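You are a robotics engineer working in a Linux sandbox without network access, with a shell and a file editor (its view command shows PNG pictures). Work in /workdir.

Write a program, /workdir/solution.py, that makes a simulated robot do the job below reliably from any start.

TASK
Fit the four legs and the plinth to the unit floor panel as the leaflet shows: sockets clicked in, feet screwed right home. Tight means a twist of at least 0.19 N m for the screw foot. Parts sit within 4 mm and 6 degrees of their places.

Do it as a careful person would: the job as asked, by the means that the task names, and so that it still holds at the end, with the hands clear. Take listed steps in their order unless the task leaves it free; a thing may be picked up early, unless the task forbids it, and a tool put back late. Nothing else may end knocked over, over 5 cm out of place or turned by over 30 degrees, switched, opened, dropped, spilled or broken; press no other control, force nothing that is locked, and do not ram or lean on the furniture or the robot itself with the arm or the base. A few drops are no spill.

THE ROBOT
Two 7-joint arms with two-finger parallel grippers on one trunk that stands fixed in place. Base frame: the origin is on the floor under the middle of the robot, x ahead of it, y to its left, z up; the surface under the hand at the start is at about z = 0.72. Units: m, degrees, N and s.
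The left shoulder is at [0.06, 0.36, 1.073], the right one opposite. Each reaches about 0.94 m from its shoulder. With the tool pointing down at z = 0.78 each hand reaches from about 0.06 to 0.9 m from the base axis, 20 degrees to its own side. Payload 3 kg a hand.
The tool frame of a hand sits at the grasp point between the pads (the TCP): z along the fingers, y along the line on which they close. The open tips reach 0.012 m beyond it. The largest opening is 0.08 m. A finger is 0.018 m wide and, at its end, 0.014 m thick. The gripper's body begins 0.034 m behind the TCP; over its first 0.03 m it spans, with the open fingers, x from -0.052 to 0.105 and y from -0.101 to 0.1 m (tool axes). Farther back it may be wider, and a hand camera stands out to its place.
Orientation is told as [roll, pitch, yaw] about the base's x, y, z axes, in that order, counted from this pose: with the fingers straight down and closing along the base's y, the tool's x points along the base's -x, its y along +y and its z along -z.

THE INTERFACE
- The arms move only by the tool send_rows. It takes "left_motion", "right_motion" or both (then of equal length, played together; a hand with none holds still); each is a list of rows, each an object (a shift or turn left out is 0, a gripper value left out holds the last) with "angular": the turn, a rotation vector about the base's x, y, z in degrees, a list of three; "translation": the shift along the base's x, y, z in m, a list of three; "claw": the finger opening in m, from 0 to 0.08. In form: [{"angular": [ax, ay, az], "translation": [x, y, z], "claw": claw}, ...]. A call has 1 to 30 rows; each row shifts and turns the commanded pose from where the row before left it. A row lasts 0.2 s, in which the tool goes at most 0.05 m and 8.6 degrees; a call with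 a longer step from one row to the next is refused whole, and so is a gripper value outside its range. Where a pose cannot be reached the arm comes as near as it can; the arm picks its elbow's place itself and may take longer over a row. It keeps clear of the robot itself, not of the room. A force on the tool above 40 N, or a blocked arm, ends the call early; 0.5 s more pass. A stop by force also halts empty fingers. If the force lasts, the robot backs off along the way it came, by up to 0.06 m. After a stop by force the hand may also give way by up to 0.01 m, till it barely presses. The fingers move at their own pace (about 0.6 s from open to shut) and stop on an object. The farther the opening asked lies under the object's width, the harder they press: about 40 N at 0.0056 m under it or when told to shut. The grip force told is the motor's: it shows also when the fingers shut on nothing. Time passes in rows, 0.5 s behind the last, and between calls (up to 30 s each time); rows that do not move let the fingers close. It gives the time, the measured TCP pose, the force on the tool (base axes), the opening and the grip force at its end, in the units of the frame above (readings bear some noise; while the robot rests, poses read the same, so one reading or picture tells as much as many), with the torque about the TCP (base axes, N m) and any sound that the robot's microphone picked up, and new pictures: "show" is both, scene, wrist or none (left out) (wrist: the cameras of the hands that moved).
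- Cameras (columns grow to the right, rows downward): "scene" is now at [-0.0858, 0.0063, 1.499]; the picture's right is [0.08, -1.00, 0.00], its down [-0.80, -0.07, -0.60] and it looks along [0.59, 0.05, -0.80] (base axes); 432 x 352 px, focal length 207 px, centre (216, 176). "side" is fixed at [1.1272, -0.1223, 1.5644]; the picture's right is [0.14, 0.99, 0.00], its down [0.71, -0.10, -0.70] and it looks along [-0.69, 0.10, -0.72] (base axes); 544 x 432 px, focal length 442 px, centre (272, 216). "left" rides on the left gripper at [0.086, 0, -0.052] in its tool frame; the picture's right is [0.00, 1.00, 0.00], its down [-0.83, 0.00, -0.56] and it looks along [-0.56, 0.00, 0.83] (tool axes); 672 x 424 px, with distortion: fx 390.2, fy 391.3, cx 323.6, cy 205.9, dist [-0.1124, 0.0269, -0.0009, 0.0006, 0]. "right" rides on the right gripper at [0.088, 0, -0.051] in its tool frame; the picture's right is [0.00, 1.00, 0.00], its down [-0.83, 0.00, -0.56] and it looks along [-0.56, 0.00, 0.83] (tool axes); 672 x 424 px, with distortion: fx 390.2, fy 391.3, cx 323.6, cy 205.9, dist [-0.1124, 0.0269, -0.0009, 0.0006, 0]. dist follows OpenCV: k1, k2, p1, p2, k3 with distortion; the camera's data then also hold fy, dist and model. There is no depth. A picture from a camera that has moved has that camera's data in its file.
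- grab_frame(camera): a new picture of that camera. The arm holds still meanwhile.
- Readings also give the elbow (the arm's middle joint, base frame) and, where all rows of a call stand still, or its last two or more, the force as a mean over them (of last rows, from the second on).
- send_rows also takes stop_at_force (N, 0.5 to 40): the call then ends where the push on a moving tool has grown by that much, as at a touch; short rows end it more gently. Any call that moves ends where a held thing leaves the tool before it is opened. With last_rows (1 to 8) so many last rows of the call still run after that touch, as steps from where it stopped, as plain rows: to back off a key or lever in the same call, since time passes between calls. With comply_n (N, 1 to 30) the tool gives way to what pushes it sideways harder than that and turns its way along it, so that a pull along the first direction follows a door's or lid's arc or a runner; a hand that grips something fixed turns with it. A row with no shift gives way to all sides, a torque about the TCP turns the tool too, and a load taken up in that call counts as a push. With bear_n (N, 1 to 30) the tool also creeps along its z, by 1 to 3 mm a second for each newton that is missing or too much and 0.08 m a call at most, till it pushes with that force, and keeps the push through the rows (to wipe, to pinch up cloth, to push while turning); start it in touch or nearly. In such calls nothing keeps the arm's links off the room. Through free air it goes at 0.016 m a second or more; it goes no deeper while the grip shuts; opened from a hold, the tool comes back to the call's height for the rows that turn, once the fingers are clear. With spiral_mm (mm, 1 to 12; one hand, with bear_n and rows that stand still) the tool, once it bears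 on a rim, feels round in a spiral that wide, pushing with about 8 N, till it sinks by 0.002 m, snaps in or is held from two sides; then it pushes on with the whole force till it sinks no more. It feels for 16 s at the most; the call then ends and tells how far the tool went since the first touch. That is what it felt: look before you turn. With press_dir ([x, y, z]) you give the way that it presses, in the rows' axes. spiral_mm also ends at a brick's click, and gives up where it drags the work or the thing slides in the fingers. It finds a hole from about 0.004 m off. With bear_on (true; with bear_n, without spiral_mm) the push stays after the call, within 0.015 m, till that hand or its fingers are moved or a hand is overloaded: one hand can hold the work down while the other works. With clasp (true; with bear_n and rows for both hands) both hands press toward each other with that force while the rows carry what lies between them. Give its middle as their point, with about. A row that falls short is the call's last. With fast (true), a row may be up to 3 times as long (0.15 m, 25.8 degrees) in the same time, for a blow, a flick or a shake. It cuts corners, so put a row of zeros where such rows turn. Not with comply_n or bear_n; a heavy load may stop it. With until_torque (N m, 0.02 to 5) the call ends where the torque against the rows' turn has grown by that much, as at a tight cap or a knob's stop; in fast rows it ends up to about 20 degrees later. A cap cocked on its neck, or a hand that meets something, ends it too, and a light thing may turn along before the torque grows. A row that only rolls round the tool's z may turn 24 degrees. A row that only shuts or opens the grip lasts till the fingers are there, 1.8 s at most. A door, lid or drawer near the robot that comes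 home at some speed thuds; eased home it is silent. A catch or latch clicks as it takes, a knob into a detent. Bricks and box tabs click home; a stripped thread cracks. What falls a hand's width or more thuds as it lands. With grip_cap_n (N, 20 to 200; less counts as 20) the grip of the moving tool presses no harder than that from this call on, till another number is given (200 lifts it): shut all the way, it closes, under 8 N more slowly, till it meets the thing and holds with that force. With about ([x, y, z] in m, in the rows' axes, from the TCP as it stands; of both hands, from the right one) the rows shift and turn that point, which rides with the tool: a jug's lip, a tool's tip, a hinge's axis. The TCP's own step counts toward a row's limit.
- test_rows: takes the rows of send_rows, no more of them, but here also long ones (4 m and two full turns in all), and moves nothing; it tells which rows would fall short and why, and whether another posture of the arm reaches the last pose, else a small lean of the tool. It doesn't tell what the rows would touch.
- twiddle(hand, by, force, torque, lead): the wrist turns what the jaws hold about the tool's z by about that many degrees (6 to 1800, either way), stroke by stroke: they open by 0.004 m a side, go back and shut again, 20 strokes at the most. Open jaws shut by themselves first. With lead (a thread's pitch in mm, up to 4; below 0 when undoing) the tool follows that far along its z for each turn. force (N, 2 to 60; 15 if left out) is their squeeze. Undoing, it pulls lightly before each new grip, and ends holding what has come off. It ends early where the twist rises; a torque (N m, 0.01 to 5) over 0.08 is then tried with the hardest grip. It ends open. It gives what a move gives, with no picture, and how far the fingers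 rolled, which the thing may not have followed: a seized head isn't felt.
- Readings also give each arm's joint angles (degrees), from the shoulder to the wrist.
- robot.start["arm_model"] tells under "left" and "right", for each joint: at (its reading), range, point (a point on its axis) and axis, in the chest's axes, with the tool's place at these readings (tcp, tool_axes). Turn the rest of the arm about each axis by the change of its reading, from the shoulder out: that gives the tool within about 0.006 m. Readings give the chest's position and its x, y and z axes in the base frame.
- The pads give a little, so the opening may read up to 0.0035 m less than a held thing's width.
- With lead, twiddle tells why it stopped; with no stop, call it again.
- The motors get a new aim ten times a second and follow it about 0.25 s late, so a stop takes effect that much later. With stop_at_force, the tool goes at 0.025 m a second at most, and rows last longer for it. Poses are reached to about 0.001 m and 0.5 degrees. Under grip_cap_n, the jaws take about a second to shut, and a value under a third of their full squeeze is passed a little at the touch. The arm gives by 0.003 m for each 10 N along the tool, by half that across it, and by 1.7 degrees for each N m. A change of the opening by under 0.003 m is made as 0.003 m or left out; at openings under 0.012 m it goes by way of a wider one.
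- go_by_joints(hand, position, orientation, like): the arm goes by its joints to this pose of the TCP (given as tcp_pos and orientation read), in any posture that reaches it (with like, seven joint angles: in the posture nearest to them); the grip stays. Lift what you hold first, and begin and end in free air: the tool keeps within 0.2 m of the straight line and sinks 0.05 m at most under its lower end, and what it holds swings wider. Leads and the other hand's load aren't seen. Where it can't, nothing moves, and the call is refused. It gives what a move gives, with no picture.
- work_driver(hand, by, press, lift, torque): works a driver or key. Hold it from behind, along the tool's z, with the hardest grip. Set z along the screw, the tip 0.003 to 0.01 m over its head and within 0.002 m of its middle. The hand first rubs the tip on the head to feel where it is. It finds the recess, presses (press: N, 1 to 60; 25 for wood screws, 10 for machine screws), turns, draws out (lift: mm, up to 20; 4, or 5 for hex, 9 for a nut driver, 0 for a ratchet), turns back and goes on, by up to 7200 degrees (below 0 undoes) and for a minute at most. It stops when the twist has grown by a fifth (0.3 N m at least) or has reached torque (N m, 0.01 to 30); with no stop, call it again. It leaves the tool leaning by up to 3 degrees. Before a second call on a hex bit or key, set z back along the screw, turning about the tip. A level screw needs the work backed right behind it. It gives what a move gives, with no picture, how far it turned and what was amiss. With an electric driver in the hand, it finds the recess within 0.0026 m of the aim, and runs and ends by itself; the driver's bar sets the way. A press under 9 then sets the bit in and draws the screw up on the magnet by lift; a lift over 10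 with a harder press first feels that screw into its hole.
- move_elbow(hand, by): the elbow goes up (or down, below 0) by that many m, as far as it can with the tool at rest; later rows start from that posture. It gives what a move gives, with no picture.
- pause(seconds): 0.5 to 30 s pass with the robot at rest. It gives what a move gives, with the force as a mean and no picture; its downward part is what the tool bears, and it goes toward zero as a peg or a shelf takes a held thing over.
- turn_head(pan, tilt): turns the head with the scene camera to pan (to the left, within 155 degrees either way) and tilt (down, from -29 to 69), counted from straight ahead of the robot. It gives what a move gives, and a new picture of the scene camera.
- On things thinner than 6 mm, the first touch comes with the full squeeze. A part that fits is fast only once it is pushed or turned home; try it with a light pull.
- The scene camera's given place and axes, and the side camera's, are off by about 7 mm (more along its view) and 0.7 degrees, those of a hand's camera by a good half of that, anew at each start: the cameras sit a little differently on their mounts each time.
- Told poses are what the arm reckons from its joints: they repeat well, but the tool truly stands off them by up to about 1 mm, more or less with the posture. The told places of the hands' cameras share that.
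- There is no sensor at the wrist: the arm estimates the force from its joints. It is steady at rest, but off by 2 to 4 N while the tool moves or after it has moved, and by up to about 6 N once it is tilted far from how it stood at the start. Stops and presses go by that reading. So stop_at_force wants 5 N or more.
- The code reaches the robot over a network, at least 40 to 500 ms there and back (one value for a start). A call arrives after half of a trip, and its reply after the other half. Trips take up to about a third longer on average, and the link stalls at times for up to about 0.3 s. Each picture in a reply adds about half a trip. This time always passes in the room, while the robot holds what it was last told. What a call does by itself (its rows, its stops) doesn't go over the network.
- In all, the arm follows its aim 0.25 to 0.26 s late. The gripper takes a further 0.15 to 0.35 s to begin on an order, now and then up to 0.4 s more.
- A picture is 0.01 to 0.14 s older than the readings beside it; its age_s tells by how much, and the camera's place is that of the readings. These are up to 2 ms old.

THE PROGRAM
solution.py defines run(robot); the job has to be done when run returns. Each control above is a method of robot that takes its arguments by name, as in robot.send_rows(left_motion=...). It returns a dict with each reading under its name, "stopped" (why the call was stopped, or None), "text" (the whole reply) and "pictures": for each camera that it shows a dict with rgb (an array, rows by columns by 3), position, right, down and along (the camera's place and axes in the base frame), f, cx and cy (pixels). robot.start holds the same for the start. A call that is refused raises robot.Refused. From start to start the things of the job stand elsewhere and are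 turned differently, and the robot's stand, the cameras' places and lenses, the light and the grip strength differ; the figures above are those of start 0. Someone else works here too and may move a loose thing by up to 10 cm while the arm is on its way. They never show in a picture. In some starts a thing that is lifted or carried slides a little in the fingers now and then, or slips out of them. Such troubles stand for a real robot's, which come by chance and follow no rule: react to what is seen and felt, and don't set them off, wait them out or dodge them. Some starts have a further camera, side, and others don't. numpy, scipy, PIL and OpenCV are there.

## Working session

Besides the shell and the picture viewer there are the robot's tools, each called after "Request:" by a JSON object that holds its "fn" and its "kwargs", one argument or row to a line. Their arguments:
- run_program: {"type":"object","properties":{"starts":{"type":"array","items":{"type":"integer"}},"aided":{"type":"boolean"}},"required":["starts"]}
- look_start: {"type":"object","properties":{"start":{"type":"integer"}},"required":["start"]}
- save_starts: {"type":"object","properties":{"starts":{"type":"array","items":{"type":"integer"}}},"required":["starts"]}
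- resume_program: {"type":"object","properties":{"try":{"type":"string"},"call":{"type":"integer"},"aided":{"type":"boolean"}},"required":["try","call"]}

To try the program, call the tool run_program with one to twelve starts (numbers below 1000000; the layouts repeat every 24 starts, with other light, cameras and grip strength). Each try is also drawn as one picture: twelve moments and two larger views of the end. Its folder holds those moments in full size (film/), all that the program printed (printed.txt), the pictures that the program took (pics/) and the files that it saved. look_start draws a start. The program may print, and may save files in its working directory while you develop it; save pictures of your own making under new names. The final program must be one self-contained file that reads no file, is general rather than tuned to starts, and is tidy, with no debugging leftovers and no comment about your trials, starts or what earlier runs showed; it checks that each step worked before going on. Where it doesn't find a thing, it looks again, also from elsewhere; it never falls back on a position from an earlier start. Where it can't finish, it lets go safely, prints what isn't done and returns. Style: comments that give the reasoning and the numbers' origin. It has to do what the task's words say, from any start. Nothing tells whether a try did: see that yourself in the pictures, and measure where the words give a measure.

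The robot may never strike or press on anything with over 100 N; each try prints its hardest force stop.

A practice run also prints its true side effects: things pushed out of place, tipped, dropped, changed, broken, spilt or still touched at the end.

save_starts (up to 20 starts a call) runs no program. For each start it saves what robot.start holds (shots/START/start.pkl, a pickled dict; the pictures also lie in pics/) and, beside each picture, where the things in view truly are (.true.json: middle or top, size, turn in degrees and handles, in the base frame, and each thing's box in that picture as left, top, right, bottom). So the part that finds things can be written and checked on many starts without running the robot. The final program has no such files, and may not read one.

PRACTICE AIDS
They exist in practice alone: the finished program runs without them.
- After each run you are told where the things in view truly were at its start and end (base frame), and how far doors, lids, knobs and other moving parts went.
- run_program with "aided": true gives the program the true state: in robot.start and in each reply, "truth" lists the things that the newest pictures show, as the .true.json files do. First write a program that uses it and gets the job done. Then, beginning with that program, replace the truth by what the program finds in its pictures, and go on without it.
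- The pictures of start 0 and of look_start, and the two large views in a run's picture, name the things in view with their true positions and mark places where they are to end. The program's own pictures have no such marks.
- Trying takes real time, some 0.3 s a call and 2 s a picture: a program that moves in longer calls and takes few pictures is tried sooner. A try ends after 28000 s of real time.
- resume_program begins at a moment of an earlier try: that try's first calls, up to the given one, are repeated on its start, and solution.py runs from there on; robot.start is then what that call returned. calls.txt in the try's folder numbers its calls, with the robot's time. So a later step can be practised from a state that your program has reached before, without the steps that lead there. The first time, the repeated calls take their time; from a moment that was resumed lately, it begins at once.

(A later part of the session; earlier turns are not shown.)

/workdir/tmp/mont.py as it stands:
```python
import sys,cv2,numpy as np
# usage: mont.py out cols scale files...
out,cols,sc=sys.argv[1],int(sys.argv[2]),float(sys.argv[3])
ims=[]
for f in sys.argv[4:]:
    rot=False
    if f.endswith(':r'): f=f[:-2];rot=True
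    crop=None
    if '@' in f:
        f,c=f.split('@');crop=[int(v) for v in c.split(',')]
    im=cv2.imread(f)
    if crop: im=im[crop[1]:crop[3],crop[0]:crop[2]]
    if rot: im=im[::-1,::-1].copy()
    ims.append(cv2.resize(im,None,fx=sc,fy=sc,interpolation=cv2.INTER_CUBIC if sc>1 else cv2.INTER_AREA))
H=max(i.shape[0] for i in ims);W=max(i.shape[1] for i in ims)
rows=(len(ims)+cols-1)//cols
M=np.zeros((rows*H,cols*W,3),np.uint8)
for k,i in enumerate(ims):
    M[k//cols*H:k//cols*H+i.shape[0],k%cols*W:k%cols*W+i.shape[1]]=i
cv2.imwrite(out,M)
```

```bash
cd /workdir; cat dev/p8b_fitter.py dev/p9_job.py
```

```text
# --------------------------------------------------------------- handling

CLOSE_UP = (10, 6, 4, 3, 2, 2)      # pixels to search for an edge; a pixel is 0.3 to 0.4 mm there
IN_HAND = (3 * MM, 0.5 * MM, 3 * MM, 2, 6, 3)       # the pads centre a part and leave it free to slide between them
ON_PANEL = (MM, MM, 0.4 * MM, 0.4, 0.4, 0.5)
# In the hand's shadow colours mislead, so close-ups go by edges alone.  A part bears out half of its edges
# or more, and chance about a quarter at the most.
IN_EVIDENCE = 0.37
# The fits have about a millimetre of play, so tries lie that far apart (mm).
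PECKS = np.vstack([[0, 0], circle(1.1, 0, sides=6)[:, :2], circle(2.2, 0, sides=10)[:, :2]])
PITCH = 3 * MM      # of the feet's thread
TIGHT = 0.5         # N m; 0.19 are asked for, and the arm's reckoning of a twist is good to about 0.2


def upright(pose):
    """The pose stood straight, if it leans by no more than a fit's error."""
    up = pose[:3, 2] * np.sign(pose[2, 2])
    return at(pose[:3, 3], turn(unit(np.cross(up, Z)), angle(up, Z)) @ pose) if angle(up, Z) < 2.5 else pose


def close_up(part, view, blockers):
    """Refines the part's pose by one picture from close by.  Returns the share of its edges that show."""
    return refine(part, [view], blockers, SNUG, reaches=CLOSE_UP)


def lies_at(part, pose, rise=0.0):
    """Whether a part is at a pose, with a margin inside the task's 4 mm and 6 degrees.

    One that is not made fast yet stands about rise higher, give or take a half.
    """
    for same in alike(part.kind, pose):
        x, y, z = part.centre - carry(same, part.shape.centre)
        askew = angle(part.pose[:3, 2], same[:3, 2]) if part.kind == "foot" else gap(part.pose, same)[1]
        if np.hypot(x, y) < 3.5 * MM and -3 * MM < z < 1.5 * rise + 3 * MM and askew < 5:
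            return True
    return False


class Fitter:
    """The things that a hand does with a part."""

    def __init__(self, scene, lookout):
        self.scene, self.lookout = scene, lookout

    # -- taking

    def come_to(self, arm, part, approach, reach):
        """Brings the open fingers to a pose in the part's frame, after a last look at it from close by."""
        self.lookout.make_way_for(arm)
        arm.claw(reach.opening)
        arm.travel(part.pose @ approach @ shift(z=-STAND_OFF), reach.behind)
        seen = Part(part.kind, part.pose)
        share = close_up(seen, arm.picture(), self.scene.bodies([part]))
        moved = np.linalg.norm(seen.centre - part.centre) > 6 * MM or gap(seen.pose, part.pose)[1] > 10
        if share > IN_EVIDENCE and not moved:
            part.pose, part.doubts = upright(seen.pose), 0
            part.pose = shift(*(seen.centre - part.centre)) @ part.pose
        elif not part.doubts or share < IN_EVIDENCE - 0.13 * part.doubts:
            # The more often the looks from all round find it there after all, the more they are believed.
            part.doubts += 1
            raise Setback(f"the {part.kind} is not where it was")
        pose = part.pose @ approach
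        if not arm.home_in(pose, pose[:3, 2], (45, 8, 0)):
            raise Setback(f"something is in the way of the {part.kind}")

    def grasp(self, plan):
        """Shuts the fingers on the part.  Returns how far from the TCP the planned grip came to lie."""
        arm, part = plan.arm, plan.part
        approach = inverse(part.pose) @ plan.source @ plan.grip.pose
        self.come_to(arm, part, approach, plan.take)
        arm.claw(0, grip_cap_n=200)
        if abs(arm.opening - plan.grip.width) > 4 * MM:
            raise Setback(f"the fingers missed the {part.kind}")
        # The pads square the part up and centre it, but leave it where it was along themselves.
        return carry(inverse(arm.pose), (part.pose @ approach)[:3, 3]) * (1, 0, 1)

    def take(self, plan):
        arm = plan.arm
        arm.hold = shift(*self.grasp(plan)) @ inverse(plan.grip.pose)
        arm.load, arm.width, self.scene.clicked = plan.part, arm.opening, False
        if not arm.feel(shift(z=LIFT) @ arm.pose, force=20):
            raise Setback(f"the {plan.part.kind} is caught")

    def measure(self, arm, view):
        """Finds out how the load sits in the fingers.  Returns whether it was made out.

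        Between the pads it may have slid down, or turned about the closing line.
        """
        load, fits = arm.load, []
        down = unit(-arm.pose[2, :3] * (1, 0, 1))
        # The camera looks down on the plinth's edge, which shows no turn; held over its middle, it hangs straight.
        for slide, lean in itertools.product(range(0, 26, 5), [0] if load.kind == "plinth" else range(-16, 17, 8)):
            seen = Part(load.kind, arm.pose @ shift(*(slide * MM * down)) @ turn(Y, lean) @ arm.hold)
            share = refine(seen, [view], self.scene.bodies([load]), IN_HAND, arm.pose, CLOSE_UP)
            slid, turned_by = gap(arm.pose, seen.pose @ inverse(arm.hold))
            # Colour tells the outline from edges inside it; and a slide or turn has to be borne out clearly.
            merit = share + 0.6 * contrast(seen, seen.pose[None], [view], 1.5 * MM)[0]
            fits.append((merit - 0.1 * (slid > 3 * MM) - 0.15 * min(1, turned_by / 8), share, seen.pose))
        _, share, pose = max(fits, key=lambda fit: fit[0])
        if share > 0.25:
            arm.load.pose, arm.hold = pose, inverse(arm.pose) @ pose
        return share > 0.25

    # -- fitting

    def sight(self, arm, place):
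        """Where the load's place is, by one picture that shows both: the camera's own errors then cancel."""
        kind, view = arm.load.kind, arm.picture()
        if not self.measure(arm, view):
            raise Setback(f"the {kind} is not made out in the hand")
        under = [part for part in self.scene.parts if part.place is not None and part.kind in ("socket", "tube")
                 and np.linalg.norm((part.place - place)[:2, 3]) < MM]
        host = max(under, key=lambda part: part.place[2, 3], default=None)
        origin = host.place if host else np.eye(4)
        mark = Body(host.shape if host else PANEL, arm.bench @ origin)
        refine(mark, [view], [part for part in self.scene.parts if part is not host], ON_PANEL, reaches=CLOSE_UP[1:])
        # What counts is where the part has to enter.
        entry = carry(place, ENTRY[kind] * Z)
        return shift(*(carry(mark.pose @ inverse(origin), entry) - carry(arm.bench, entry))) @ arm.bench @ place

    def let_in(self, arm, target, pecks):
        """Lowers the load into its place; where it stands on a rim, feels round or tries a little to the side."""
        kind = arm.load.kind
        height = ENTRY[kind]
        # A third of the way from home, a part has long found its way; its height is uncertain by a few mm.
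        entered = STANDS[kind] + np.clip((ENTRY[kind] - STANDS[kind]) / 3, 3 * MM, 6 * MM)

        def stands():
            return (arm.load.pose - target)[2, 3]

        for x, y in pecks:
            aim = shift(x * MM, y * MM) @ target @ inverse(arm.hold)
            if not (arm.feel(shift(z=height + 14 * MM) @ aim) and arm.home_in(shift(z=height) @ aim, -Z, (8, 3))):
                if stands() > ENTRY[kind] + 12 * MM:
                    return False        # that is no rim
            arm.feel(shift(z=STANDS[kind] - 6 * MM) @ aim, CREEP, 7)
            if stands() > entered and kind in ("socket", "tube", "plinth"):
                arm.send([{}] * 8, bear_n=10, spiral_mm=4, press_dir=[0, 0, -1])
                arm.check_load()
            height = stands()
            if height < entered:
                return True
            arm.feel(shift(z=4 * MM) @ arm.pose)
        return False

    def install(self, plan, place):
        """Carries the load to its place and puts it in.  Returns where the place was seen to be."""
        arm, kind = plan.arm, plan.part.kind
        same = inverse(self.scene.bench @ place) @ plan.target      # which of the part's like turns was chosen
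        hover = shift(z=HOVER[kind])
        arm.travel(hover @ plan.target @ plan.grip.pose, plan.put.above)
        for pecks in (PECKS[:1], PECKS[:1], PECKS[:7], PECKS[7:]):
            target = self.sight(arm, place) @ same
            for tool in (pose @ inverse(arm.hold) for pose in (hover @ target, target)):
                joints = arm.posture(tool, arm.joints)
                if joints is None or arm.clearance(tool, joints, arm.opening, self.scene.bodies([arm.load])) < 0:
                    raise Setback(f"the {kind} sits askew in the hand")
            if gap(arm.load.pose, hover @ target)[1] > 4:
                arm.feel(hover @ target @ inverse(arm.hold))
                target = self.sight(arm, place) @ same
            if self.let_in(arm, target, pecks):
                return target
            arm.feel(hover @ target @ inverse(arm.hold))
        raise Setback(f"the {kind} does not go in")

    def confirm(self, arm, part, target, rise=0.0):
        """Checks that the part just let go of is at its place: from where the hand is, or else from all round."""
        part.pose = shift(z=rise) @ target
        # From above, the plinth's ends are out of sight.
        if part.kind != "plinth" and close_up(part, arm.picture(), self.scene.bodies([part])) > IN_EVIDENCE:
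            if lies_at(part, target, rise):
                return
        self.lookout.look_round(part.centre)
        if part not in self.scene.parts or not lies_at(part, target, rise):
            raise Setback(f"the {part.kind} does not seem to be in its place")

    # -- letting go

    @staticmethod
    def let_go(arm, opening):
        """Opens the fingers and draws them back the way they came."""
        arm.load = None
        arm.claw(opening)
        if not arm.feel(arm.pose @ shift(z=-STAND_OFF)):
            raise Setback(f"the {arm.hand} hand is caught")

    def set_down(self, arm, target, reach):
        """Carries the load to a free spot on the panel and leaves it there."""
        part = arm.load
        arm.travel(shift(z=LIFT) @ target @ inverse(arm.hold), reach.above)
        self.measure(arm, arm.picture())
        lowest = carry(part.pose, part.shape.corners)[:, 2].min() - arm.bench[2, 3]
        if arm.feel(shift(z=5 * MM - lowest) @ arm.pose):
            arm.feel(shift(z=-10 * MM) @ arm.pose, CREEP, 6)
        self.let_go(arm, reach.opening)

    def put_away(self, arm):
        """Sets the load down on the panel in any way that the present grip allows."""
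        part, planner = arm.load, Planner(self.scene)
        # 0.18 m up, any part is clear of a finished leg.  One that is stuck must not lift the panel (12 N).
        if not arm.feel(shift(z=max(0, arm.bench[2, 3] + 0.18 - part.centre[2])) @ arm.pose, force=7):
            raise Setback(f"the {part.kind} is stuck")
        spots = [self.scene.bench @ station @ turn(Z, yaw) @ lying(part.kind, tilt) @ same
                 for station in STATIONS for yaw in range(0, 360, 30) for tilt, _ in RESTS[part.kind]
                 for same in SYMMETRIES[part.kind]]
        for spot in sorted(spots, key=lambda spot: angle((spot @ inverse(arm.hold))[:3, 2], -Z) // 10)[:600]:
            reach = is_vacant(self.scene, part, spot) and planner.reach(arm, part, spot @ inverse(arm.hold),
                                                                        arm.width, LIFT, MM)
            if reach:
                self.set_down(arm, spot, reach)
                return
        raise Setback(f"there is nowhere to put the {part.kind}")

    def free(self, arm):
        """Empties a hand, and gets it clear of things."""
        if arm.load:
            arm.claw(0)
            arm.width = arm.opening
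        if arm.load and arm.opening < 2 * MM:
            self.scene.forget(arm.load)
            arm.load = None
        if arm.load:
            try:
                self.put_away(arm)
            except Setback:
                if arm.load and arm.opening > arm.width - 5 * MM:
                    # It is stuck or has nowhere to go: it is left on whatever lies below.
                    arm.feel(shift(z=-0.3) @ arm.pose, force=7)
                elif arm.load:
                    raise
        if arm.load or arm.room_at(arm.joints) < SPARE:
            self.let_go(arm, arm.opening + 12 * MM)

    # -- making fast

    def take_hold(self, part, target):
        """Grips a part that stands in its place, without lifting it.  Returns the arm and how wide it may open."""
        plan = Planner(self.scene).transfer([(part, part.pose)], target, True)
        if not plan:
            raise Setback(f"no hand can get at the {part.kind}")
        self.grasp(plan)
        return plan.arm, plan.take.opening

    def press_home(self, socket, target):
        """Presses a socket in till it clicks.  The hand gives way to the sides, as a side load wedges the pegs."""
        if not self.scene.clicked:
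            arm, opening = self.take_hold(socket, target)
            press = functools.partial(arm.send, [{}] * 10, comply_n=4, press_dir=[0, 0, -1])
            # The robot bears on with 30 N at the most; each mm of a further push adds 3.3 N, to 60 N in all.
            for further in (0, 5, 9):
                if further:
                    press(bear_n=30, spiral_mm=4)
                press(bear_n=30)
                if further and not self.scene.clicked:
                    arm.send([{"translation": [0, 0, -further * MM]}])
                if self.scene.clicked:
                    break
            press(bear_n=3)
            self.let_go(arm, opening)
            if not self.scene.clicked:
                raise Setback("the socket did not click")
            self.confirm(arm, socket, target)

    def centre(self, plinth, target):
        """Slides the plinth to the middle of the play, some 4 mm either way, that the swivelling clips leave it."""
        along = target[:3, 0]
        for _ in range(3):
            off = (plinth.centre - carry(target, plinth.shape.centre)) @ along
            if abs(off) < 1.5 * MM:
                return
            arm, opening = self.take_hold(plinth, target)
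            arm.feel(shift(*(-off * along)) @ arm.pose, CREEP)
            self.let_go(arm, opening)
            self.confirm(arm, plinth, target)

    def stroke_choices(self, foot):
        """Ways to turn a foot, as (degrees a stroke, arm, first grip, reach), the longest strokes first.

        With the fingers straight down, the last joint does all the turning.  Where that is out of reach,
        the hand leans toward its shoulder and swings round the leg, in shorter strokes.
        """
        planner, choices = Planner(self.scene), []
        for lean in (0, 12, 24, 36):
            for arm, pitch in itertools.product(self.scene.arms, {lean, -lean}):
                ring = [Grip(turn(Z, -about) @ at(46 * MM * Z, tool_axes(pitch=pitch)), 55 * MM, 0)
                        for about in range(0, 360, 15)]
                tools = [foot.pose @ grip.pose for grip in ring]
                postures = [arm.posture(tool) for tool in tools]
                free = [q is not None and arm.clearance(tool, q, 0.07, self.scene.bodies([foot])) > 4 * MM
                        for tool, q in zip(tools, postures)]
                smooth = [free[k - 1] and free[k] and np.abs(postures[k - 1] - postures[k]).max() < 35
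                          for k in range(24)]
                # Of the longest run of smooth steps, one is left spare at either end.
                length, k = max((sum(itertools.takewhile(bool, smooth[k:] + smooth[:k])), k) for k in range(24))
                reach = length > 4 and planner.reach(arm, foot, tools[k], ring[k].width, 0.0)
                if reach:
                    choices.append((min(15 * (length - 2), 270), arm, ring[k], reach))
            if any(choice[0] >= 120 for choice in choices):
                break
        return sorted(choices, key=lambda choice: (-choice[0], choice[3].cost))

    def screw(self, foot, target):
        """Turns a foot in, stroke by stroke, till it is tight."""
        foot.pose = squared_up(foot)
        choices = self.stroke_choices(foot)
        if not choices:
            raise Setback("no hand can turn the foot")
        stroke, arm, grip, reach = choices[0]
        self.come_to(arm, foot, grip.pose, reach)
        row = {"angular": [0, 0, -15], "translation": [0, 0, -PITCH * 15 / 360]}
        back = {name: np.negative(step).tolist() for name, step in row.items()}
        start, count = arm.pose, stroke // 15
        while count > 2 and "fall short" in arm.robot.test_rows(**{f"{arm.hand}_motion": [row] * count})["text"]:
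            count -= 1
        # The thread takes three turns; five are allowed for.
        for _ in range(1 + 1800 // (15 * count)):
            # A light grip is the torque limiter: at 20 N the pads slip at 0.4 to 0.9 N m.
            arm.claw(0, grip_cap_n=20)
            if abs(arm.opening - grip.width) > 4 * MM:
                raise Setback("the fingers missed the foot")
            stopped = arm.send([row] * count, fast=True, until_torque=0.45)["stopped"]
            twist_held = self.wind_up(arm) if stopped or arm.torque[2] > 0.35 else arm.torque[2]
            arm.claw(grip.width + 12 * MM)
            # What the open hand reads is the error of the reading.
            if twist_held - arm.torque[2] > TIGHT:
                self.let_go(arm, reach.opening)
                self.confirm(arm, foot, target)
                return
            turned_by = -turn_between(start, arm.pose)[2] % 360
            rows = [back] * (round(turned_by / 15) % 24)
            if rows:
                arm.check(arm.send(rows, fast=True))
            arm.feel(start)
        raise Setback("the foot does not come tight")

    @staticmethod
    def wind_up(arm):
        """Turns on by single degrees, with the full grip, till the twist reads well over TIGHT.  Returns it."""
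        arm.claw(0, grip_cap_n=200)
        for _ in range(25):
            arm.send([{"angular": [0, 0, -1]}])
            if arm.torque[2] > TIGHT + 0.25:
                break
        return arm.torque[2]


# ---------------------------------------------------------------- the job

class Job:
    def __init__(self, robot):
        self.scene = Scene()
        self.scene.arms = [Arm(robot, hand, self.scene) for hand in HANDS]
        self.lookout = Lookout(robot, self.scene)
        self.fitter = Fitter(self.scene, self.lookout)
        self.troubles = Setback, robot.Refused
        self.busy = None    # the part that has been gone for, but is not fitted yet

    def choose(self, kind, place):
        """A plan for the next move toward filling a place; None if there is none."""
        scene = self.scene
        target = scene.bench @ place
        # A part that lies in the way comes first.
        astray = [part for part in scene.loose() if part.clearance(Body(SHAPES[kind], target)) < 10 * MM]
        parts = astray[:1] or scene.loose(kind)
        if not parts:
            return None
        # Where parts lie close together, the guarded approach has to make up for a lack of room.
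        for margin, slants in ((ROOMY, (0,)), (0.5 * MM, (0,)), (ROOMY, (-25, -12, 12, 25)), (-MM, (0, -18, 18))):
            planner = Planner(scene, margin)
            sources = [(part, swivelled(part, slant)) for part in parts for slant in slants]
            if parts[0].kind == kind:
                plan = planner.transfer(sources, target, True) or planner.by_the_panel(sources, target)
            else:
                plan = planner.by_the_panel(sources, scene.bench @ PLACES[parts[0].kind][0])
            if plan:
                return plan
        return None

    def attempt(self, kind, place, number):
        """One try at getting a part to a place, or at least a step nearer."""
        scene, fitter = self.scene, self.fitter
        target, rise = scene.bench @ place, STANDS[kind]
        self.busy = part = next((part for part in scene.loose(kind) if lies_at(part, target, rise)), None)
        if not part:
            plan = self.choose(kind, place)
            if not plan:
                self.lookout.survey(kind, 25 * number)
                return
            self.busy = part = plan.part
            fitter.take(plan)
            if not plan.fitting:
                fitter.set_down(plan.arm, plan.target, plan.put)
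                return
            target = fitter.install(plan, place)
            fitter.let_go(plan.arm, plan.put.opening)
            fitter.confirm(plan.arm, part, target, rise)
        make_fast = {"socket": fitter.press_home, "foot": fitter.screw, "plinth": fitter.centre}.get(kind)
        if make_fast:
            make_fast(part, target)
        part.place, part.pose = place, scene.bench @ place
        self.busy, scene.clicked = None, False

    def regroup(self):
        """Frees the hands, and looks at what has become of the part that was in work."""
        for arm in self.scene.arms:
            self.fitter.free(arm)
        self.lookout.look_round(self.busy.centre)
        if self.busy not in self.scene.parts and self.scene.missing(self.busy.kind):
            self.lookout.survey(self.busy.kind, 0)

    def fit(self, kind, place):
        for number in range(12):
            try:
                if self.busy:
                    self.regroup()
                self.attempt(kind, place, number)
            except self.troubles as trouble:
                print(f"Trying again: {trouble}.")
            if self.scene.fitted(place):
                return
        raise Setback(f"no {kind} could be fitted")

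    def work(self):
        self.lookout.get_bearings()
        for kind, places in PLACES.items():
            # Tubes and feet lie at the front, so the rear legs get theirs first.
            for place in places[2:] + places[:2] if kind in ("tube", "foot") else places:
                self.fit(kind, place)

    def finish(self):
        """Lets go, takes the hands clear, and tells how far the job has got."""
        for arm, step in itertools.product(self.scene.arms, (self.fitter.free, Arm.park)):
            try:
                step(arm)
            except self.troubles as trouble:
                print(f"While clearing away: {trouble}.")
        left = {kind: sum(not self.scene.fitted(place) for place in places) for kind, places in PLACES.items()}
        undone = ", ".join(f"{count} x {kind}" for kind, count in left.items() if count)
        print(f"Not fitted: {undone}." if undone else "All parts are fitted.")


def run(robot):
    job = Job(robot)
    try:
        job.work()
    except job.troubles as trouble:
        print(f"Stopping: {trouble}.")
    finally:
        job.finish()
```

```bash
cd /workdir; cat dev/tail_dev.py; cat dev/lib.py; ls runs/027_start67 | head -50; ls runs/027_start67/pics | tail -30; sed -n '548,600p' runs/027_start67/calls.txt | cut -c1-200; tail -40 runs/027_start67/log.txt | cut -c1-220
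```

```text
# ======== development tail
import pickle,time,os,sys,traceback,json
np.set_printoptions(precision=1,suppress=True,linewidth=200)
CFG=json.load(open('/workdir/dev/cfg.json'))
class Spy:
    def __init__(s,robot,start,n=0):
        s.r=robot; s.Refused=robot.Refused; s.start=start; s.n=n; s.truth=[]; s.t=0; s.f=open('log.txt','w',buffering=1); s.t0=time.time(); s.pic=None
    def log(s,*a): print('%4d %4.0fs'%(s.n,s.t),*a,file=s.f)
    def __getattr__(s,k):
        def call(**kw):
            s.n+=1
            if time.time()-s.t0>CFG.get('limit',1e9): raise TimeoutError('dev limit')
            try: r=getattr(s.r,k)(**kw)
            except s.Refused as e: s.log('REFUSED',k,str(e)[:300]); raise
            s.t=r.get('t',s.t)
            if k=='grab_frame': s.truth=r.get('truth') or []; s.pic=r['pictures'][kw['camera']]
            h=[l for l in r['text'].split('\n') if 'heard' in l]
            st=(r.get('stopped') or '').split('): ')[-1]
            if 'spiral_mm' in kw: s.log('    . spiral',[l[-40:] for l in r['text'].split('\n') if 'first touch' in l],st[:60],h or '')
            elif 'bear_n' in kw: s.log('    . bear',kw['bear_n'],[(np.array(r[x+'_tcp_pos'])*1000,r[x+'_orientation'],r[x+'_ft_force']) for x in HANDS if x+'_motion' in kw],st[:50],h or '')
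            elif 'until_torque' in kw: s.log('    . stroke',len(kw.get('left_motion') or kw['right_motion']),st[:30],[(r[x+'_torque'][2],r[x+'_ft_force'][2]) for x in HANDS if x+'_motion' in kw],h or '')
            elif st and 'by as much as was asked' not in st or h: s.log('    .',k,st[:110],h or '')
            if k=='test_rows' and 'every row' not in r['text']: s.log('    . test',r['text'][:200])
            return r
        return call
def err(part):
    c=[t for t in SPY.truth if part.kind in t['name'].split() and not(part.kind=='plinth' and 'clip' in t['name'])]
    if not c: return ''
    t=min(c,key=lambda t:np.linalg.norm(np.array(t['centre'])-part.centre))
    return 'err%s tilt %.0f/%s'%((part.centre-t['centre'])*1000,angle(part.pose[:3,2],Z),t['tilt'])
def wrap(cls,name,after=None,before=None):
    f=getattr(cls,name)
    def g(*a,**k):
        if before: before(*a,**k)
        r=f(*a,**k)
        if after: after(r,*a,**k)
        return r
    setattr(cls,name,g)
def dump_view(tag,view,bodies,arm=None):
    if CFG.get('views'):
        pickle.dump(dict(pic=SPY.pic,pose=view.pose,told=view.told,fingers=view.fingers.pose,opening=max(view.fingers.shape.solids[3].corners[:,1].min()*2,0),
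            bodies=[(b.kind,b.pose) for b in bodies],others=[(b.kind,b.pose) for b in JOB.scene.parts],bench=JOB.scene.bench,truth=SPY.truth),open('v%04d_%s.pkl'%(SPY.n,tag),'wb'))
_close=close_up
def close_up(part,view,blockers):
    before=part.pose; r=_close(part,view,blockers); who=sys._getframe(1).f_code.co_name
    SPY.log('  ',who,part.kind,'q%.2f'%r,'moved',(part.centre-carry(before,part.shape.centre))*1000,turn_between(before,part.pose),err(part)); dump_view(who,view,[part,Part(part.kind,before)])
    return r
def state(job):
    sc=job.scene
    return dict(n=SPY.n,start={k:v for k,v in SPY.start.items()},bench=sc.bench,leaflet=sc.fixtures[1].pose,
        parts=[(p.kind,p.pose,None if p.place is None else [i for i,q in enumerate(PLACES[p.kind]) if q is p.place][0]) for p in sc.parts],arms=[(a.mount,a.bench) for a in sc.arms])
def before_fit(job,kind,place):
    i=[i for i,q in enumerate(PLACES[kind]) if q is place][0]
    SPY.log('== FIT',kind,i,'real %.0f'%(time.time()-SPY.t0)); pickle.dump(state(job),open('state_%s%d.pkl'%(kind,i),'wb'))
    if CFG.get('stop')==kind: raise Setback('dev stop')
wrap(Job,'fit',before=before_fit)
def after_choose(r,job,kind,place):
    p=r; d=p and p.fitting
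    SPY.log('  plan',*(['none'] if not p else [p.arm.hand,'direct' if d else 'VIA','from',carry(inverse(job.scene.bench),p.part.centre)*1000,'tilt %.0f'%angle(p.source[:3,2],Z),
        'tool %.0f/%.0f'%tuple(angle((q@p.grip.pose)[:3,2],-Z) for q in(p.source,p.target)),'c%.1f'%p.cost,'w%.0f'%(p.grip.width*1000)]))
wrap(Job,'choose',after_choose)
wrap(Fitter,'sight',lambda r,f,arm,place:SPY.log('   sight',(r-arm.bench@place)[:3,3]*1000,'hold',arm.hold[:3,3]*1000))
_measure=Fitter.measure
def measure(f,arm,view):
    before=arm.load.pose; r=_measure(f,arm,view); p=arm.load
    SPY.log('   measure',p.kind,r,'q%.2f'%refine(Part(p.kind,p.pose),[view],[],IN_HAND,arm.pose),'moved',(p.centre-carry(before,p.shape.centre))@arm.pose[:3,:3]*1000,turn_between(before,p.pose)@arm.pose[:3,:3],err(p)); dump_view('measure',view,[p,Part(p.kind,before)])
    return r
Fitter.measure=measure
wrap(Fitter,'take',lambda r,f,plan:SPY.log('   taken w%.1f'%(plan.arm.opening*1000)))
def after_feel(r,arm,pose,speed=GENTLE,force=10):
    if speed<0.01: SPY.log('   lowered',r,(arm.pose-pose)[:3,3]*1000,turn_between(pose,arm.pose))
wrap(Arm,'feel',after_feel)
wrap(Arm,'home_in',lambda r,arm,pose,way,st:SPY.log('   homed',r,((arm.pose-pose)[:3,3]+st[-1]*MM*way)*1000,turn_between(pose,arm.pose)))
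wrap(Fitter,'let_in',lambda r,f,arm,target,pecks:SPY.log('   let_in',arm.load.kind,r,len(pecks),(arm.load.pose-target)[:3,3]*1000,turn_between(target,arm.load.pose)))
wrap(Fitter,'take_hold',lambda r,f,part,target:SPY.log('   hold',part.kind,r[0].hand,'tool %.0f'%angle(r[0].pose[:3,2],-Z),(part.centre-carry(target,part.shape.centre))*1000))
wrap(Fitter,'confirm',lambda r,f,arm,part,target,rise=0:SPY.log('   confirmed',part.kind,(part.centre-carry(target,part.shape.centre))*1000))
_wind=Fitter.wind_up
def wind_up(arm):
    n=SPY.n; r=_wind(arm); SPY.log('   wind_up',SPY.n-n-1,r); return r
Fitter.wind_up=staticmethod(wind_up)
wrap(Arm,'claw',lambda r,arm,o,**k:abs(o-.067)<1e-6 and SPY.log('      open torque',arm.torque[2]))
wrap(Fitter,'stroke_choices',lambda r,f,foot:SPY.log('   strokes',[(c[0],c[1].hand,round(angle(c[2].pose[:3,2],-Z))) for c in r]))
for _n in('survey','look_round','get_bearings'):
    wrap(Lookout,_n,lambda r,l,*a,_n=_n:SPY.log('  ',_n,'missing',{k:l.scene.missing(k) for k in COUNTS if l.scene.missing(k)}))
_print=print
def print(*a,**k):
    if 'file' not in k: SPY.log('!!',*a)
    if 'file' in k or not CFG.get('quiet'): _print(*a,**k)
_run=run
def run(robot):
    global SPY,JOB
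    st=None
    if 'arm_model' not in robot.start or CFG.get('resume'): st=pickle.load(open('/workdir/'+CFG['resume'],'rb'))
    SPY=Spy(robot,st['start'] if st else robot.start,st['n'] if st else 0)
    def remember(r,job,_): 
        global JOB; JOB=job
    wrap(Job,'__init__',remember)
    if st:
        def restore(l):
            sc=l.scene; sc.bench=st['bench']; sc.fixtures=[Body(JIG,sc.bench),Part('leaflet',st['leaflet'])]
            for k,pose,i in st['parts']:
                p=Part(k,pose); p.place=None if i is None else PLACES[k][i]; sc.parts.append(p)
            for a,(m,b) in zip(sc.arms,st['arms']): a.mount,a.bench=m,b; a.note(robot.start)
        Lookout.get_bearings=restore
    try: _run(SPY)
    except Exception: SPY.log(traceback.format_exc()); _print(traceback.format_exc()[-120:])
    _print('fitted',sum(p.place is not None for p in JOB.scene.parts),'calls',SPY.n,'t',round(SPY.t),'real',round(time.time()-SPY.t0),'cpu',round(time.process_time()))
import sys,pickle,glob,time,os
sys.path.insert(0,'/workdir/tmp')
for _f in sorted(glob.glob('/workdir/dev/p[0-9]*.py')): exec(compile(open(_f).read(),_f,'exec'))
import truth as TR
np.set_printoptions(precision=2,suppress=True,linewidth=170)
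def data(s,keep=None):
    f=sorted(glob.glob(f'/workdir/runs/01[234]_start{s}/data.pkl'))[-1]; d=pickle.load(open(f,'rb')); d['views']={}
    for h in HANDS:
        m,b,cam=d[h]; vs=[]
        for i,pic in d['sur_'+h]:
            if keep and i not in keep: continue
            v=View(pic,m); v.fingers=fingers(v.told@inverse(cam),0.08); v.i=i; vs.append(v)
        d['views'][h]=vs
    d['bench']=d['left'][1]
    return d
def mont(ims,cols,name,sc=1.0):
    ims=[cv2.resize(np.ascontiguousarray(i if i.ndim==3 else np.dstack([i]*3)),None,fx=sc,fy=sc,interpolation=cv2.INTER_AREA if sc<1 else cv2.INTER_CUBIC) for i in ims]
    while len(ims)%cols: ims.append(ims[0]*0)
    cv2.imwrite(name,np.vstack([np.hstack(ims[i:i+cols]) for i in range(0,len(ims),cols)])[...,::-1])
HAVE=(0,2,3,4,5,7,8,9,11,12,13,16)

def draw_edges(v,bodies,blockers=(),sc=1.0):
    im=cv2.resize(((v.rgb/255.)**0.7*255).astype(np.uint8),None,fx=sc,fy=sc,interpolation=cv2.INTER_CUBIC)
    for b in bodies:
        for p in v.project(carry(b.pose,b.shape.points[visible_edges(b,v,[o for o in blockers if o is not b])])):
            cv2.circle(im,tuple(np.round(((p+.5)*sc-.5)*16).astype(int)),12,(255,0,255),-1,cv2.LINE_AA,4)
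    return im
def tilt(p): return round(float(angle(p.pose[:3,2],Z)))
def match(p,T):
    c=[t for t in T if p.kind in t['name'].split() and not(p.kind=='plinth' and 'clip' in t['name'])]
    t=min(c,key=lambda t:np.linalg.norm(np.array(t['centre'])-p.centre)); return (p.centre-t['centre'])*1000,t['tilt']
def scene_of(s):
    b,L,ps=pickle.load(open(f'/workdir/tmp/scene{s}.pkl','rb')); sc=Scene(); sc.bench=b; sc.fixtures=[Body(JIG,b),Part('leaflet',L)]; sc.parts=[Part(*p) for p in ps]; return sc
def crops(p,views,blockers,half=70,sc=2):
    out=[]
    for v in views:
        im=draw_edges(v,[p],blockers,sc); c=v.project(p.centre)*sc
        out.append(cv2.getRectSubPix(im,(2*half*sc,2*half*sc),(float(c[0]),float(c[1]))))
    return out
class FakeRobot:
    class Refused(Exception): pass
    def __init__(s,n): s.start=pickle.load(open(f'/workdir/shots/{n}/start.pkl','rb'))
def fake_arms(sc,n):
    r=FakeRobot(n); sc.arms=[Arm(r,h,sc) for h in HANDS]
    for a in sc.arms: a.pose=a.rest; a.joints=a.posture(a.rest)
def ttilt(p): return round(float(angle(p[:3,2],-Z)))
def load_view(f):
    d=pickle.load(open(f,'rb')); v=View(d['pic']); v.pose=d['pose']; v.fingers=fingers(d['fingers'],d['opening']); v.d=d; v.tool=d['fingers']
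    v.parts=[Part(*b) for b in d['bodies']]; v.others=[Part(*b) for b in d['others']]; return v
def load_state(f):
    st=pickle.load(open(f,'rb')); sc=Scene(); sc.bench=st['bench']; sc.fixtures=[Body(JIG,sc.bench),Part('leaflet',st['leaflet'])]
    for k,pose,i in st['parts']:
        p=Part(k,pose); p.place=None if i is None else PLACES[k][i]; sc.parts.append(p)
    class R:
        start=st['start']
        class Refused(Exception): pass
    job=Job(R); sc.arms=job.scene.arms; job.scene=job.lookout.scene=job.fitter.scene=sc
    for a,(m,b) in zip(sc.arms,st['arms']): a.mount,a.bench,a.scene=m,b,sc; a.pose=a.rest; a.joints=a.posture(a.rest)
    return job
import json
def load_pics(run,a,b,job):
    vs=[]
    for f in sorted(glob.glob(f'/workdir/runs/{run}/pics/*.json'),key=lambda f:int(os.path.basename(f).split('_')[0])):
        n,h=os.path.basename(f)[:-5].split('_')[:2]
        if a<=int(n)<=b and h in HANDS:
            pic=json.load(open(f)); pic['rgb']=cv2.imread(f[:-4]+'png')[...,::-1]; arm=job.scene.arms[HANDS.index(h)]
            v=View(pic,arm.mount); v.fingers=fingers(v.told@inverse(arm.camera),0.05); v.n=int(n); vs.append(v)
    return vs
calls.txt
film
film.png
log.txt
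pics
printed.txt
solution.py
state_clip0.pkl
state_clip1.pkl
state_foot0.pkl
state_foot1.pkl
state_foot2.pkl
state_foot3.pkl
state_plinth0.pkl
state_socket0.pkl
state_socket1.pkl
state_socket2.pkl
state_socket3.pkl
state_tube0.pkl
state_tube1.pkl
state_tube2.pkl
state_tube3.pkl
v0068_come_to.pkl
v0076_measure.pkl
v0083_confirm.pkl
v0088_come_to.pkl
v0097_confirm.pkl
v0101_come_to.pkl
v0108_measure.pkl
v0115_confirm.pkl
v0118_come_to.pkl
v0127_confirm.pkl
v0130_come_to.pkl
v0137_measure.pkl
v0145_confirm.pkl
v0148_come_to.pkl
v0157_confirm.pkl
v0160_come_to.pkl
v0167_measure.pkl
v0175_confirm.pkl
v0178_come_to.pkl
v0187_confirm.pkl
v0190_come_to.pkl
v0198_measure.pkl
v0205_confirm.pkl
v0209_come_to.pkl
v0228_come_to.pkl
v0236_measure.pkl
v0243_confirm.pkl
v0246_come_to.pkl
921_right.json
921_right.png
923_right.json
923_right.png
925_right.json
925_right.png
927_right.json
927_right.png
929_right.json
929_right.png
931_right.json
931_right.png
933_right.json
933_right.png
935_right.json
935_right.png
937_right.json
937_right.png
939_right.json
939_right.png
941_right.json
941_right.png
943_right.json
943_right.png
945_right.json
945_right.png
947_right.json
947_right.png
950_right.json
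950_right.png
548 1069.1 s send_rows
549 1070.4 s send_rows
550 1071.7 s send_rows
551 1075.2 s send_rows
552 1075.3 s grab_frame
553 1076.8 s send_rows
554 1079.8 s go_by_joints
555 1080.0 s grab_frame
556 1082.0 s send_rows
557 1084.3 s send_rows
558 1085.3 s send_rows
559 1086.6 s send_rows
560 1089.5 s send_rows
561 1091.2 s go_by_joints
562 1092.1 s send_rows
563 1094.4 s go_by_joints
564 1094.6 s grab_frame
565 1097.4 s go_by_joints
566 1097.6 s grab_frame
567 1100.4 s go_by_joints
568 1100.6 s grab_frame
569 1103.2 s go_by_joints
570 1103.3 s grab_frame
571 1106.0 s go_by_joints
572 1106.2 s grab_frame
573 1113.1 s go_by_joints
574 1113.2 s grab_frame
575 1115.8 s go_by_joints
576 1116.0 s grab_frame
577 1118.8 s go_by_joints
578 1119.0 s grab_frame
579 1121.0 s go_by_joints
580 1121.2 s grab_frame
581 1124.6 s go_by_joints
582 1124.8 s grab_frame
583 1127.6 s go_by_joints
584 1127.8 s grab_frame
585 1130.3 s go_by_joints
586 1130.5 s grab_frame
587 1133.3 s go_by_joints
588 1133.5 s grab_frame
589 1135.7 s send_rows
590 1140.4 s go_by_joints
591 1140.6 s grab_frame
592 1142.4 s send_rows
593 1144.7 s send_rows
594 1145.8 s send_rows
595 1147.1 s send_rows
596 1148.6 s send_rows
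597 1152.0 s send_rows
598 1154.5 s go_by_joints
599 1154.7 s grab_frame
600 1157.5 s go_by_joints
 682 1290s   plan right direct from [   8.  -235.    66.5] tilt 0 tool 0/0 c0.0 w16
 685 1297s    come_to plinth q0.20 moved [0.  0.1 0.3] [-0.3 -1.3  0.2] 
 685 1297s !! Trying again: the plinth is not where it was.
 695 1311s    look_round missing {'plinth': 1}
 711 1338s    survey missing {}
 711 1338s   plan right direct from [   7.9 -235.1   66. ] tilt 0 tool 0/0 c0.0 w16
 714 1344s    come_to plinth q0.20 moved [0.1 0.2 0.1] [-0.3 -0.5  0. ] 
 714 1344s !! Trying again: the plinth is not where it was.
 724 1359s    look_round missing {'plinth': 1}
 740 1386s    survey missing {}
 740 1386s   plan right direct from [   8.  -235.3   66.5] tilt 0 tool 0/0 c0.0 w16
 743 1392s    come_to plinth q0.22 moved [-0.1 -0.1  0.6] [-0.1 -1.4  0.2] 
 743 1392s !! Trying again: the plinth is not where it was.
 753 1406s    look_round missing {'plinth': 1}
 769 1433s    survey missing {}
 769 1433s   plan right direct from [   7.9 -236.1   67.1] tilt 0 tool 0/0 c0.0 w16
 772 1440s    come_to plinth q0.21 moved [0.  0.1 0.3] [-0.3 -1.1  0.1] 
 772 1440s !! Trying again: the plinth is not where it was.
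 782 1454s    look_round missing {'plinth': 1}
 798 1481s    survey missing {}
 798 1481s   plan right direct from [   7.9 -235.9   67. ] tilt 0 tool 0/0 c0.0 w16
 801 1487s    come_to plinth q0.20 moved [0.1 0.2 0.2] [-0.4 -0.5 -0. ] 
 801 1487s !! Trying again: the plinth is not where it was.
 811 1502s    look_round missing {'plinth': 1}
 827 1529s    survey missing {}
 827 1529s   plan right direct from [   7.9 -235.1   66.3] tilt 0 tool 0/0 c0.0 w16
 830 1535s    come_to plinth q0.22 moved [ 0.  -0.1  0.4] [-0.3 -1.4  0.2] 
 830 1535s !! Trying again: the plinth is not where it was.
 840 1550s    look_round missing {'plinth': 1}
 856 1576s    survey missing {}
 856 1576s   plan right direct from [   8.2 -235.1   66.4] tilt 0 tool 0/0 c0.0 w16
 859 1583s    come_to plinth q0.21 moved [0.  0.  0.2] [ 0.  -0.5  0.1] 
 859 1583s !! Trying again: the plinth is not where it was.
 869 1597s    look_round missing {'plinth': 1}
 885 1624s    survey missing {}
 885 1624s   plan right direct from [   8.1 -235.1   66.2] tilt 0 tool 0/0 c0.0 w16
 888 1631s    come_to plinth q0.21 moved [0.  0.1 0.3] [ 0.  -1.1  0.1] 
 888 1631s !! Trying again: the plinth is not where it was.
 888 1631s !! Stopping: no plinth could be fitted.
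 889 1634s !! Not fitted: 1 x plinth.
```

```bash
cd /workdir; ls runs/027_start67/pics | grep png | sort -n | awk -F_ '$1>590 && $1<660' | tr '\n' ' '; grep -n "FIT plinth" -A40 runs/027_start67/log.txt | cut -c1-200; cat runs/027_start67/printed.txt | tail -30 | cut -c1-300; ls runs/027_start67/film
```

```text
607_right.png 610_right.png 620_right.png 622_right.png 624_right.png 626_right.png 628_right.png 630_right.png 632_right.png 634_right.png 636_right.png 638_right.png 640_right.png 642_right.png 644_right.png 647_right.png 656_right.png 658_right.png 265: 553 1075s == FIT plinth 0 real 1564
266- 553 1075s   plan right direct from [  14.9 -438.1   50.2] tilt 0 tool 0/0 c0.0 w16
267- 556 1080s    come_to plinth q0.62 moved [-0.1 -0.1 -2.3] [-0.5 -1.2  0.1] 
268- 559 1085s    homed True [ 0.2  0.1 -0.8] [-0.4 -0.1 -0. ]
269- 561 1090s    taken w16.1
270- 562 1091s     . go_by_joints the held thing left the tool; the commanded pose is now the measured one 
271- 562 1091s !! Trying again: the plinth slipped in the right hand.
272- 573 1106s    look_round missing {'plinth': 1}
273- 589 1133s    survey missing {}
274- 589 1133s   plan right direct from [ -60.7 -272.7   96.3] tilt 0 tool 0/0 c0.0 w16
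275- 592 1140s    come_to plinth q0.40 moved [-0.1  1.3  3.2] [1.6 2.  0.2] 
276- 595 1146s    homed True [0.1 0.3 0.6] [-0.1  0.4  0.1]
277- 596 1147s !! Trying again: the fingers missed the plinth.
278- 608 1166s    look_round missing {'plinth': 1}
279- 624 1194s    survey missing {}
280- 624 1194s   plan right direct from [   7.4 -269.2   93. ] tilt 0 tool 0/0 c0.0 w16
281- 627 1201s    come_to plinth q0.23 moved [ 0.5 -0.7  0.4] [ 0.8 -2.3  0.5] 
282- 627 1201s !! Trying again: the plinth is not where it was.
283- 637 1215s    look_round missing {'plinth': 1}
284- 653 1242s    survey missing {}
285- 653 1242s   plan right direct from [   8.1 -235.3   66.3] tilt 0 tool 0/0 c0.0 w16
286- 656 1249s    come_to plinth q0.21 moved [-0.  -0.1  0.1] [ 0.1 -0.1  0.1] 
287- 656 1249s !! Trying again: the plinth is not where it was.
288- 666 1263s    look_round missing {'plinth': 1}
289- 682 1290s    survey missing {}
290- 682 1290s   plan right direct from [   8.  -235.    66.5] tilt 0 tool 0/0 c0.0 w16
291- 685 1297s    come_to plinth q0.20 moved [0.  0.1 0.3] [-0.3 -1.3  0.2] 
292- 685 1297s !! Trying again: the plinth is not where it was.
293- 695 1311s    look_round missing {'plinth': 1}
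294- 711 1338s    survey missing {}
295- 711 1338s   plan right direct from [   7.9 -235.1   66. ] tilt 0 tool 0/0 c0.0 w16
296- 714 1344s    come_to plinth q0.20 moved [0.1 0.2 0.1] [-0.3 -0.5  0. ] 
297- 714 1344s !! Trying again: the plinth is not where it was.
298- 724 1359s    look_round missing {'plinth': 1}
299- 740 1386s    survey missing {}
300- 740 1386s   plan right direct from [   8.  -235.3   66.5] tilt 0 tool 0/0 c0.0 w16
301- 743 1392s    come_to plinth q0.22 moved [-0.1 -0.1  0.6] [-0.1 -1.4  0.2] 
302- 743 1392s !! Trying again: the plinth is not where it was.
303- 753 1406s    look_round missing {'plinth': 1}
304- 769 1433s    survey missing {}
305- 769 1433s   plan right direct from [   7.9 -236.1   67.1] tilt 0 tool 0/0 c0.0 w16
fitted 14 calls 889 t 1634 real 2007 cpu 68
00_0s.png
01_48s.png
02_89s.png
03_167s.png
04_269s.png
05_369s.png
06_571s.png
07_751s.png
08_926s.png
09_1142s.png
10_1338s.png
11_1634s.png
```

View /workdir/runs/027_start67/film.png

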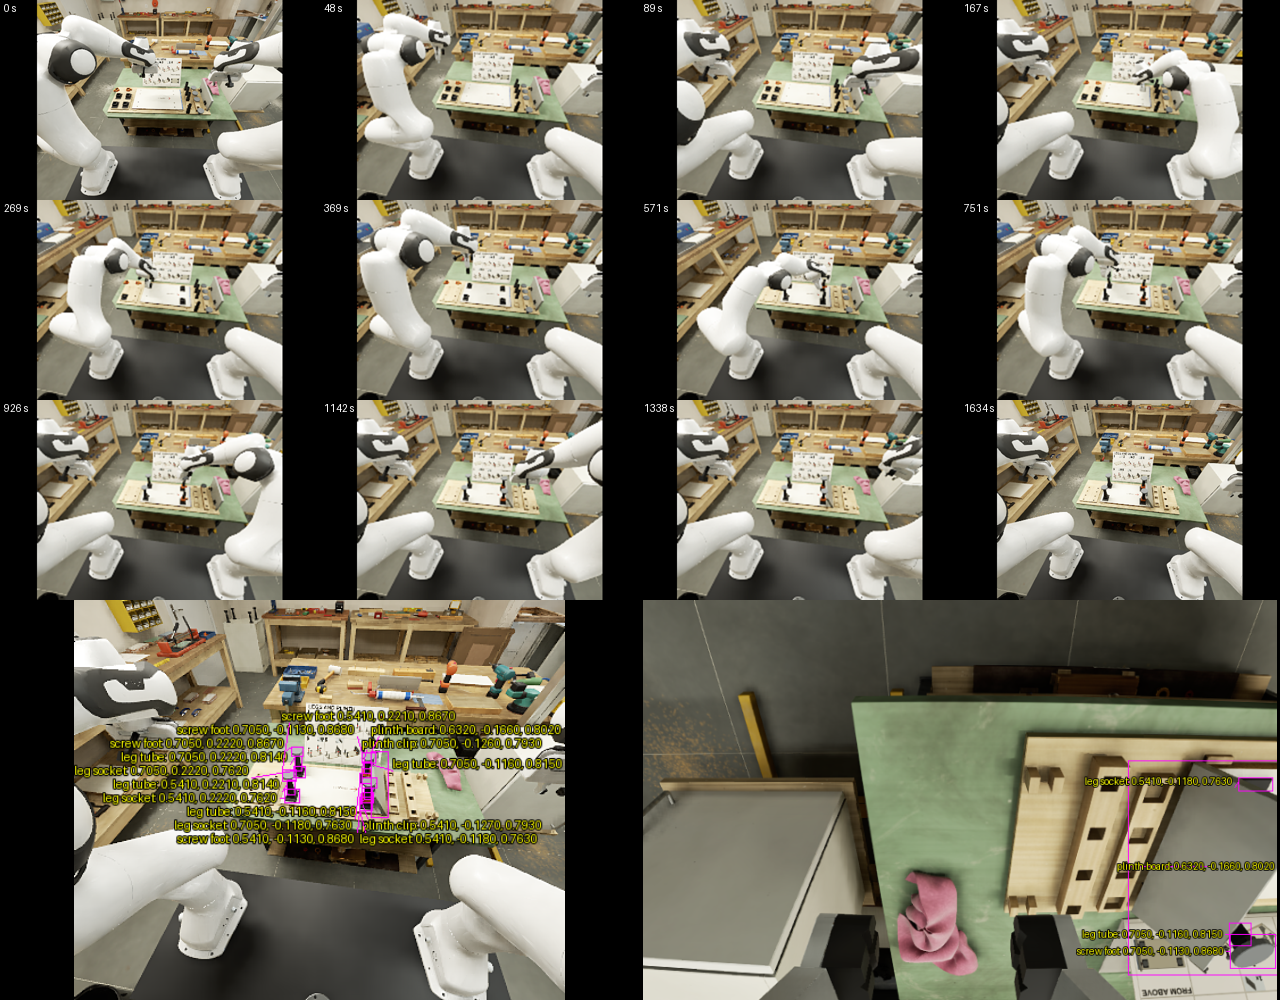

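```bash
cd /workdir; ls runs/027_start67/pics | grep png | sort -n | awk -F_ '$1>520 && $1<620' | tr '\n' ' '; python3 tmp/mont.py tmp/a.png 3 0.62 $(ls runs/027_start67/pics/*.png | awk -F/ '{split($NF,a,"_"); if (a[1]>=555 && a[1]<=575) print}' | sort -t/ -k4 -n | head -9)
```

```text
552_right.png 556_right.png 563_right.png 570_right.png 573_right.png 607_right.png 610_right.png 
```

View /workdir/tmp/a.png

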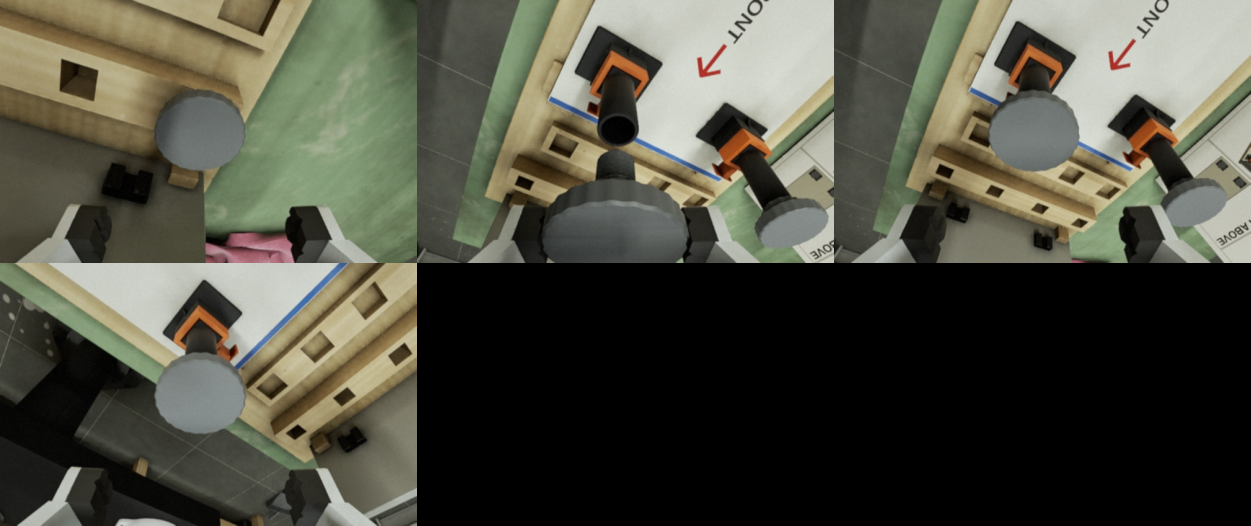

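```bash
cd /workdir; P=runs/027_start67/pics; python3 tmp/mont.py tmp/a.png 3 0.62 $P/{620,622,624,626,628,630,632,634,647}_right.png; cat runs/027_start67/printed.txt | head -5 | cut -c1-600
```

```text
fitted 14 calls 889 t 1634 real 2007 cpu 68
```

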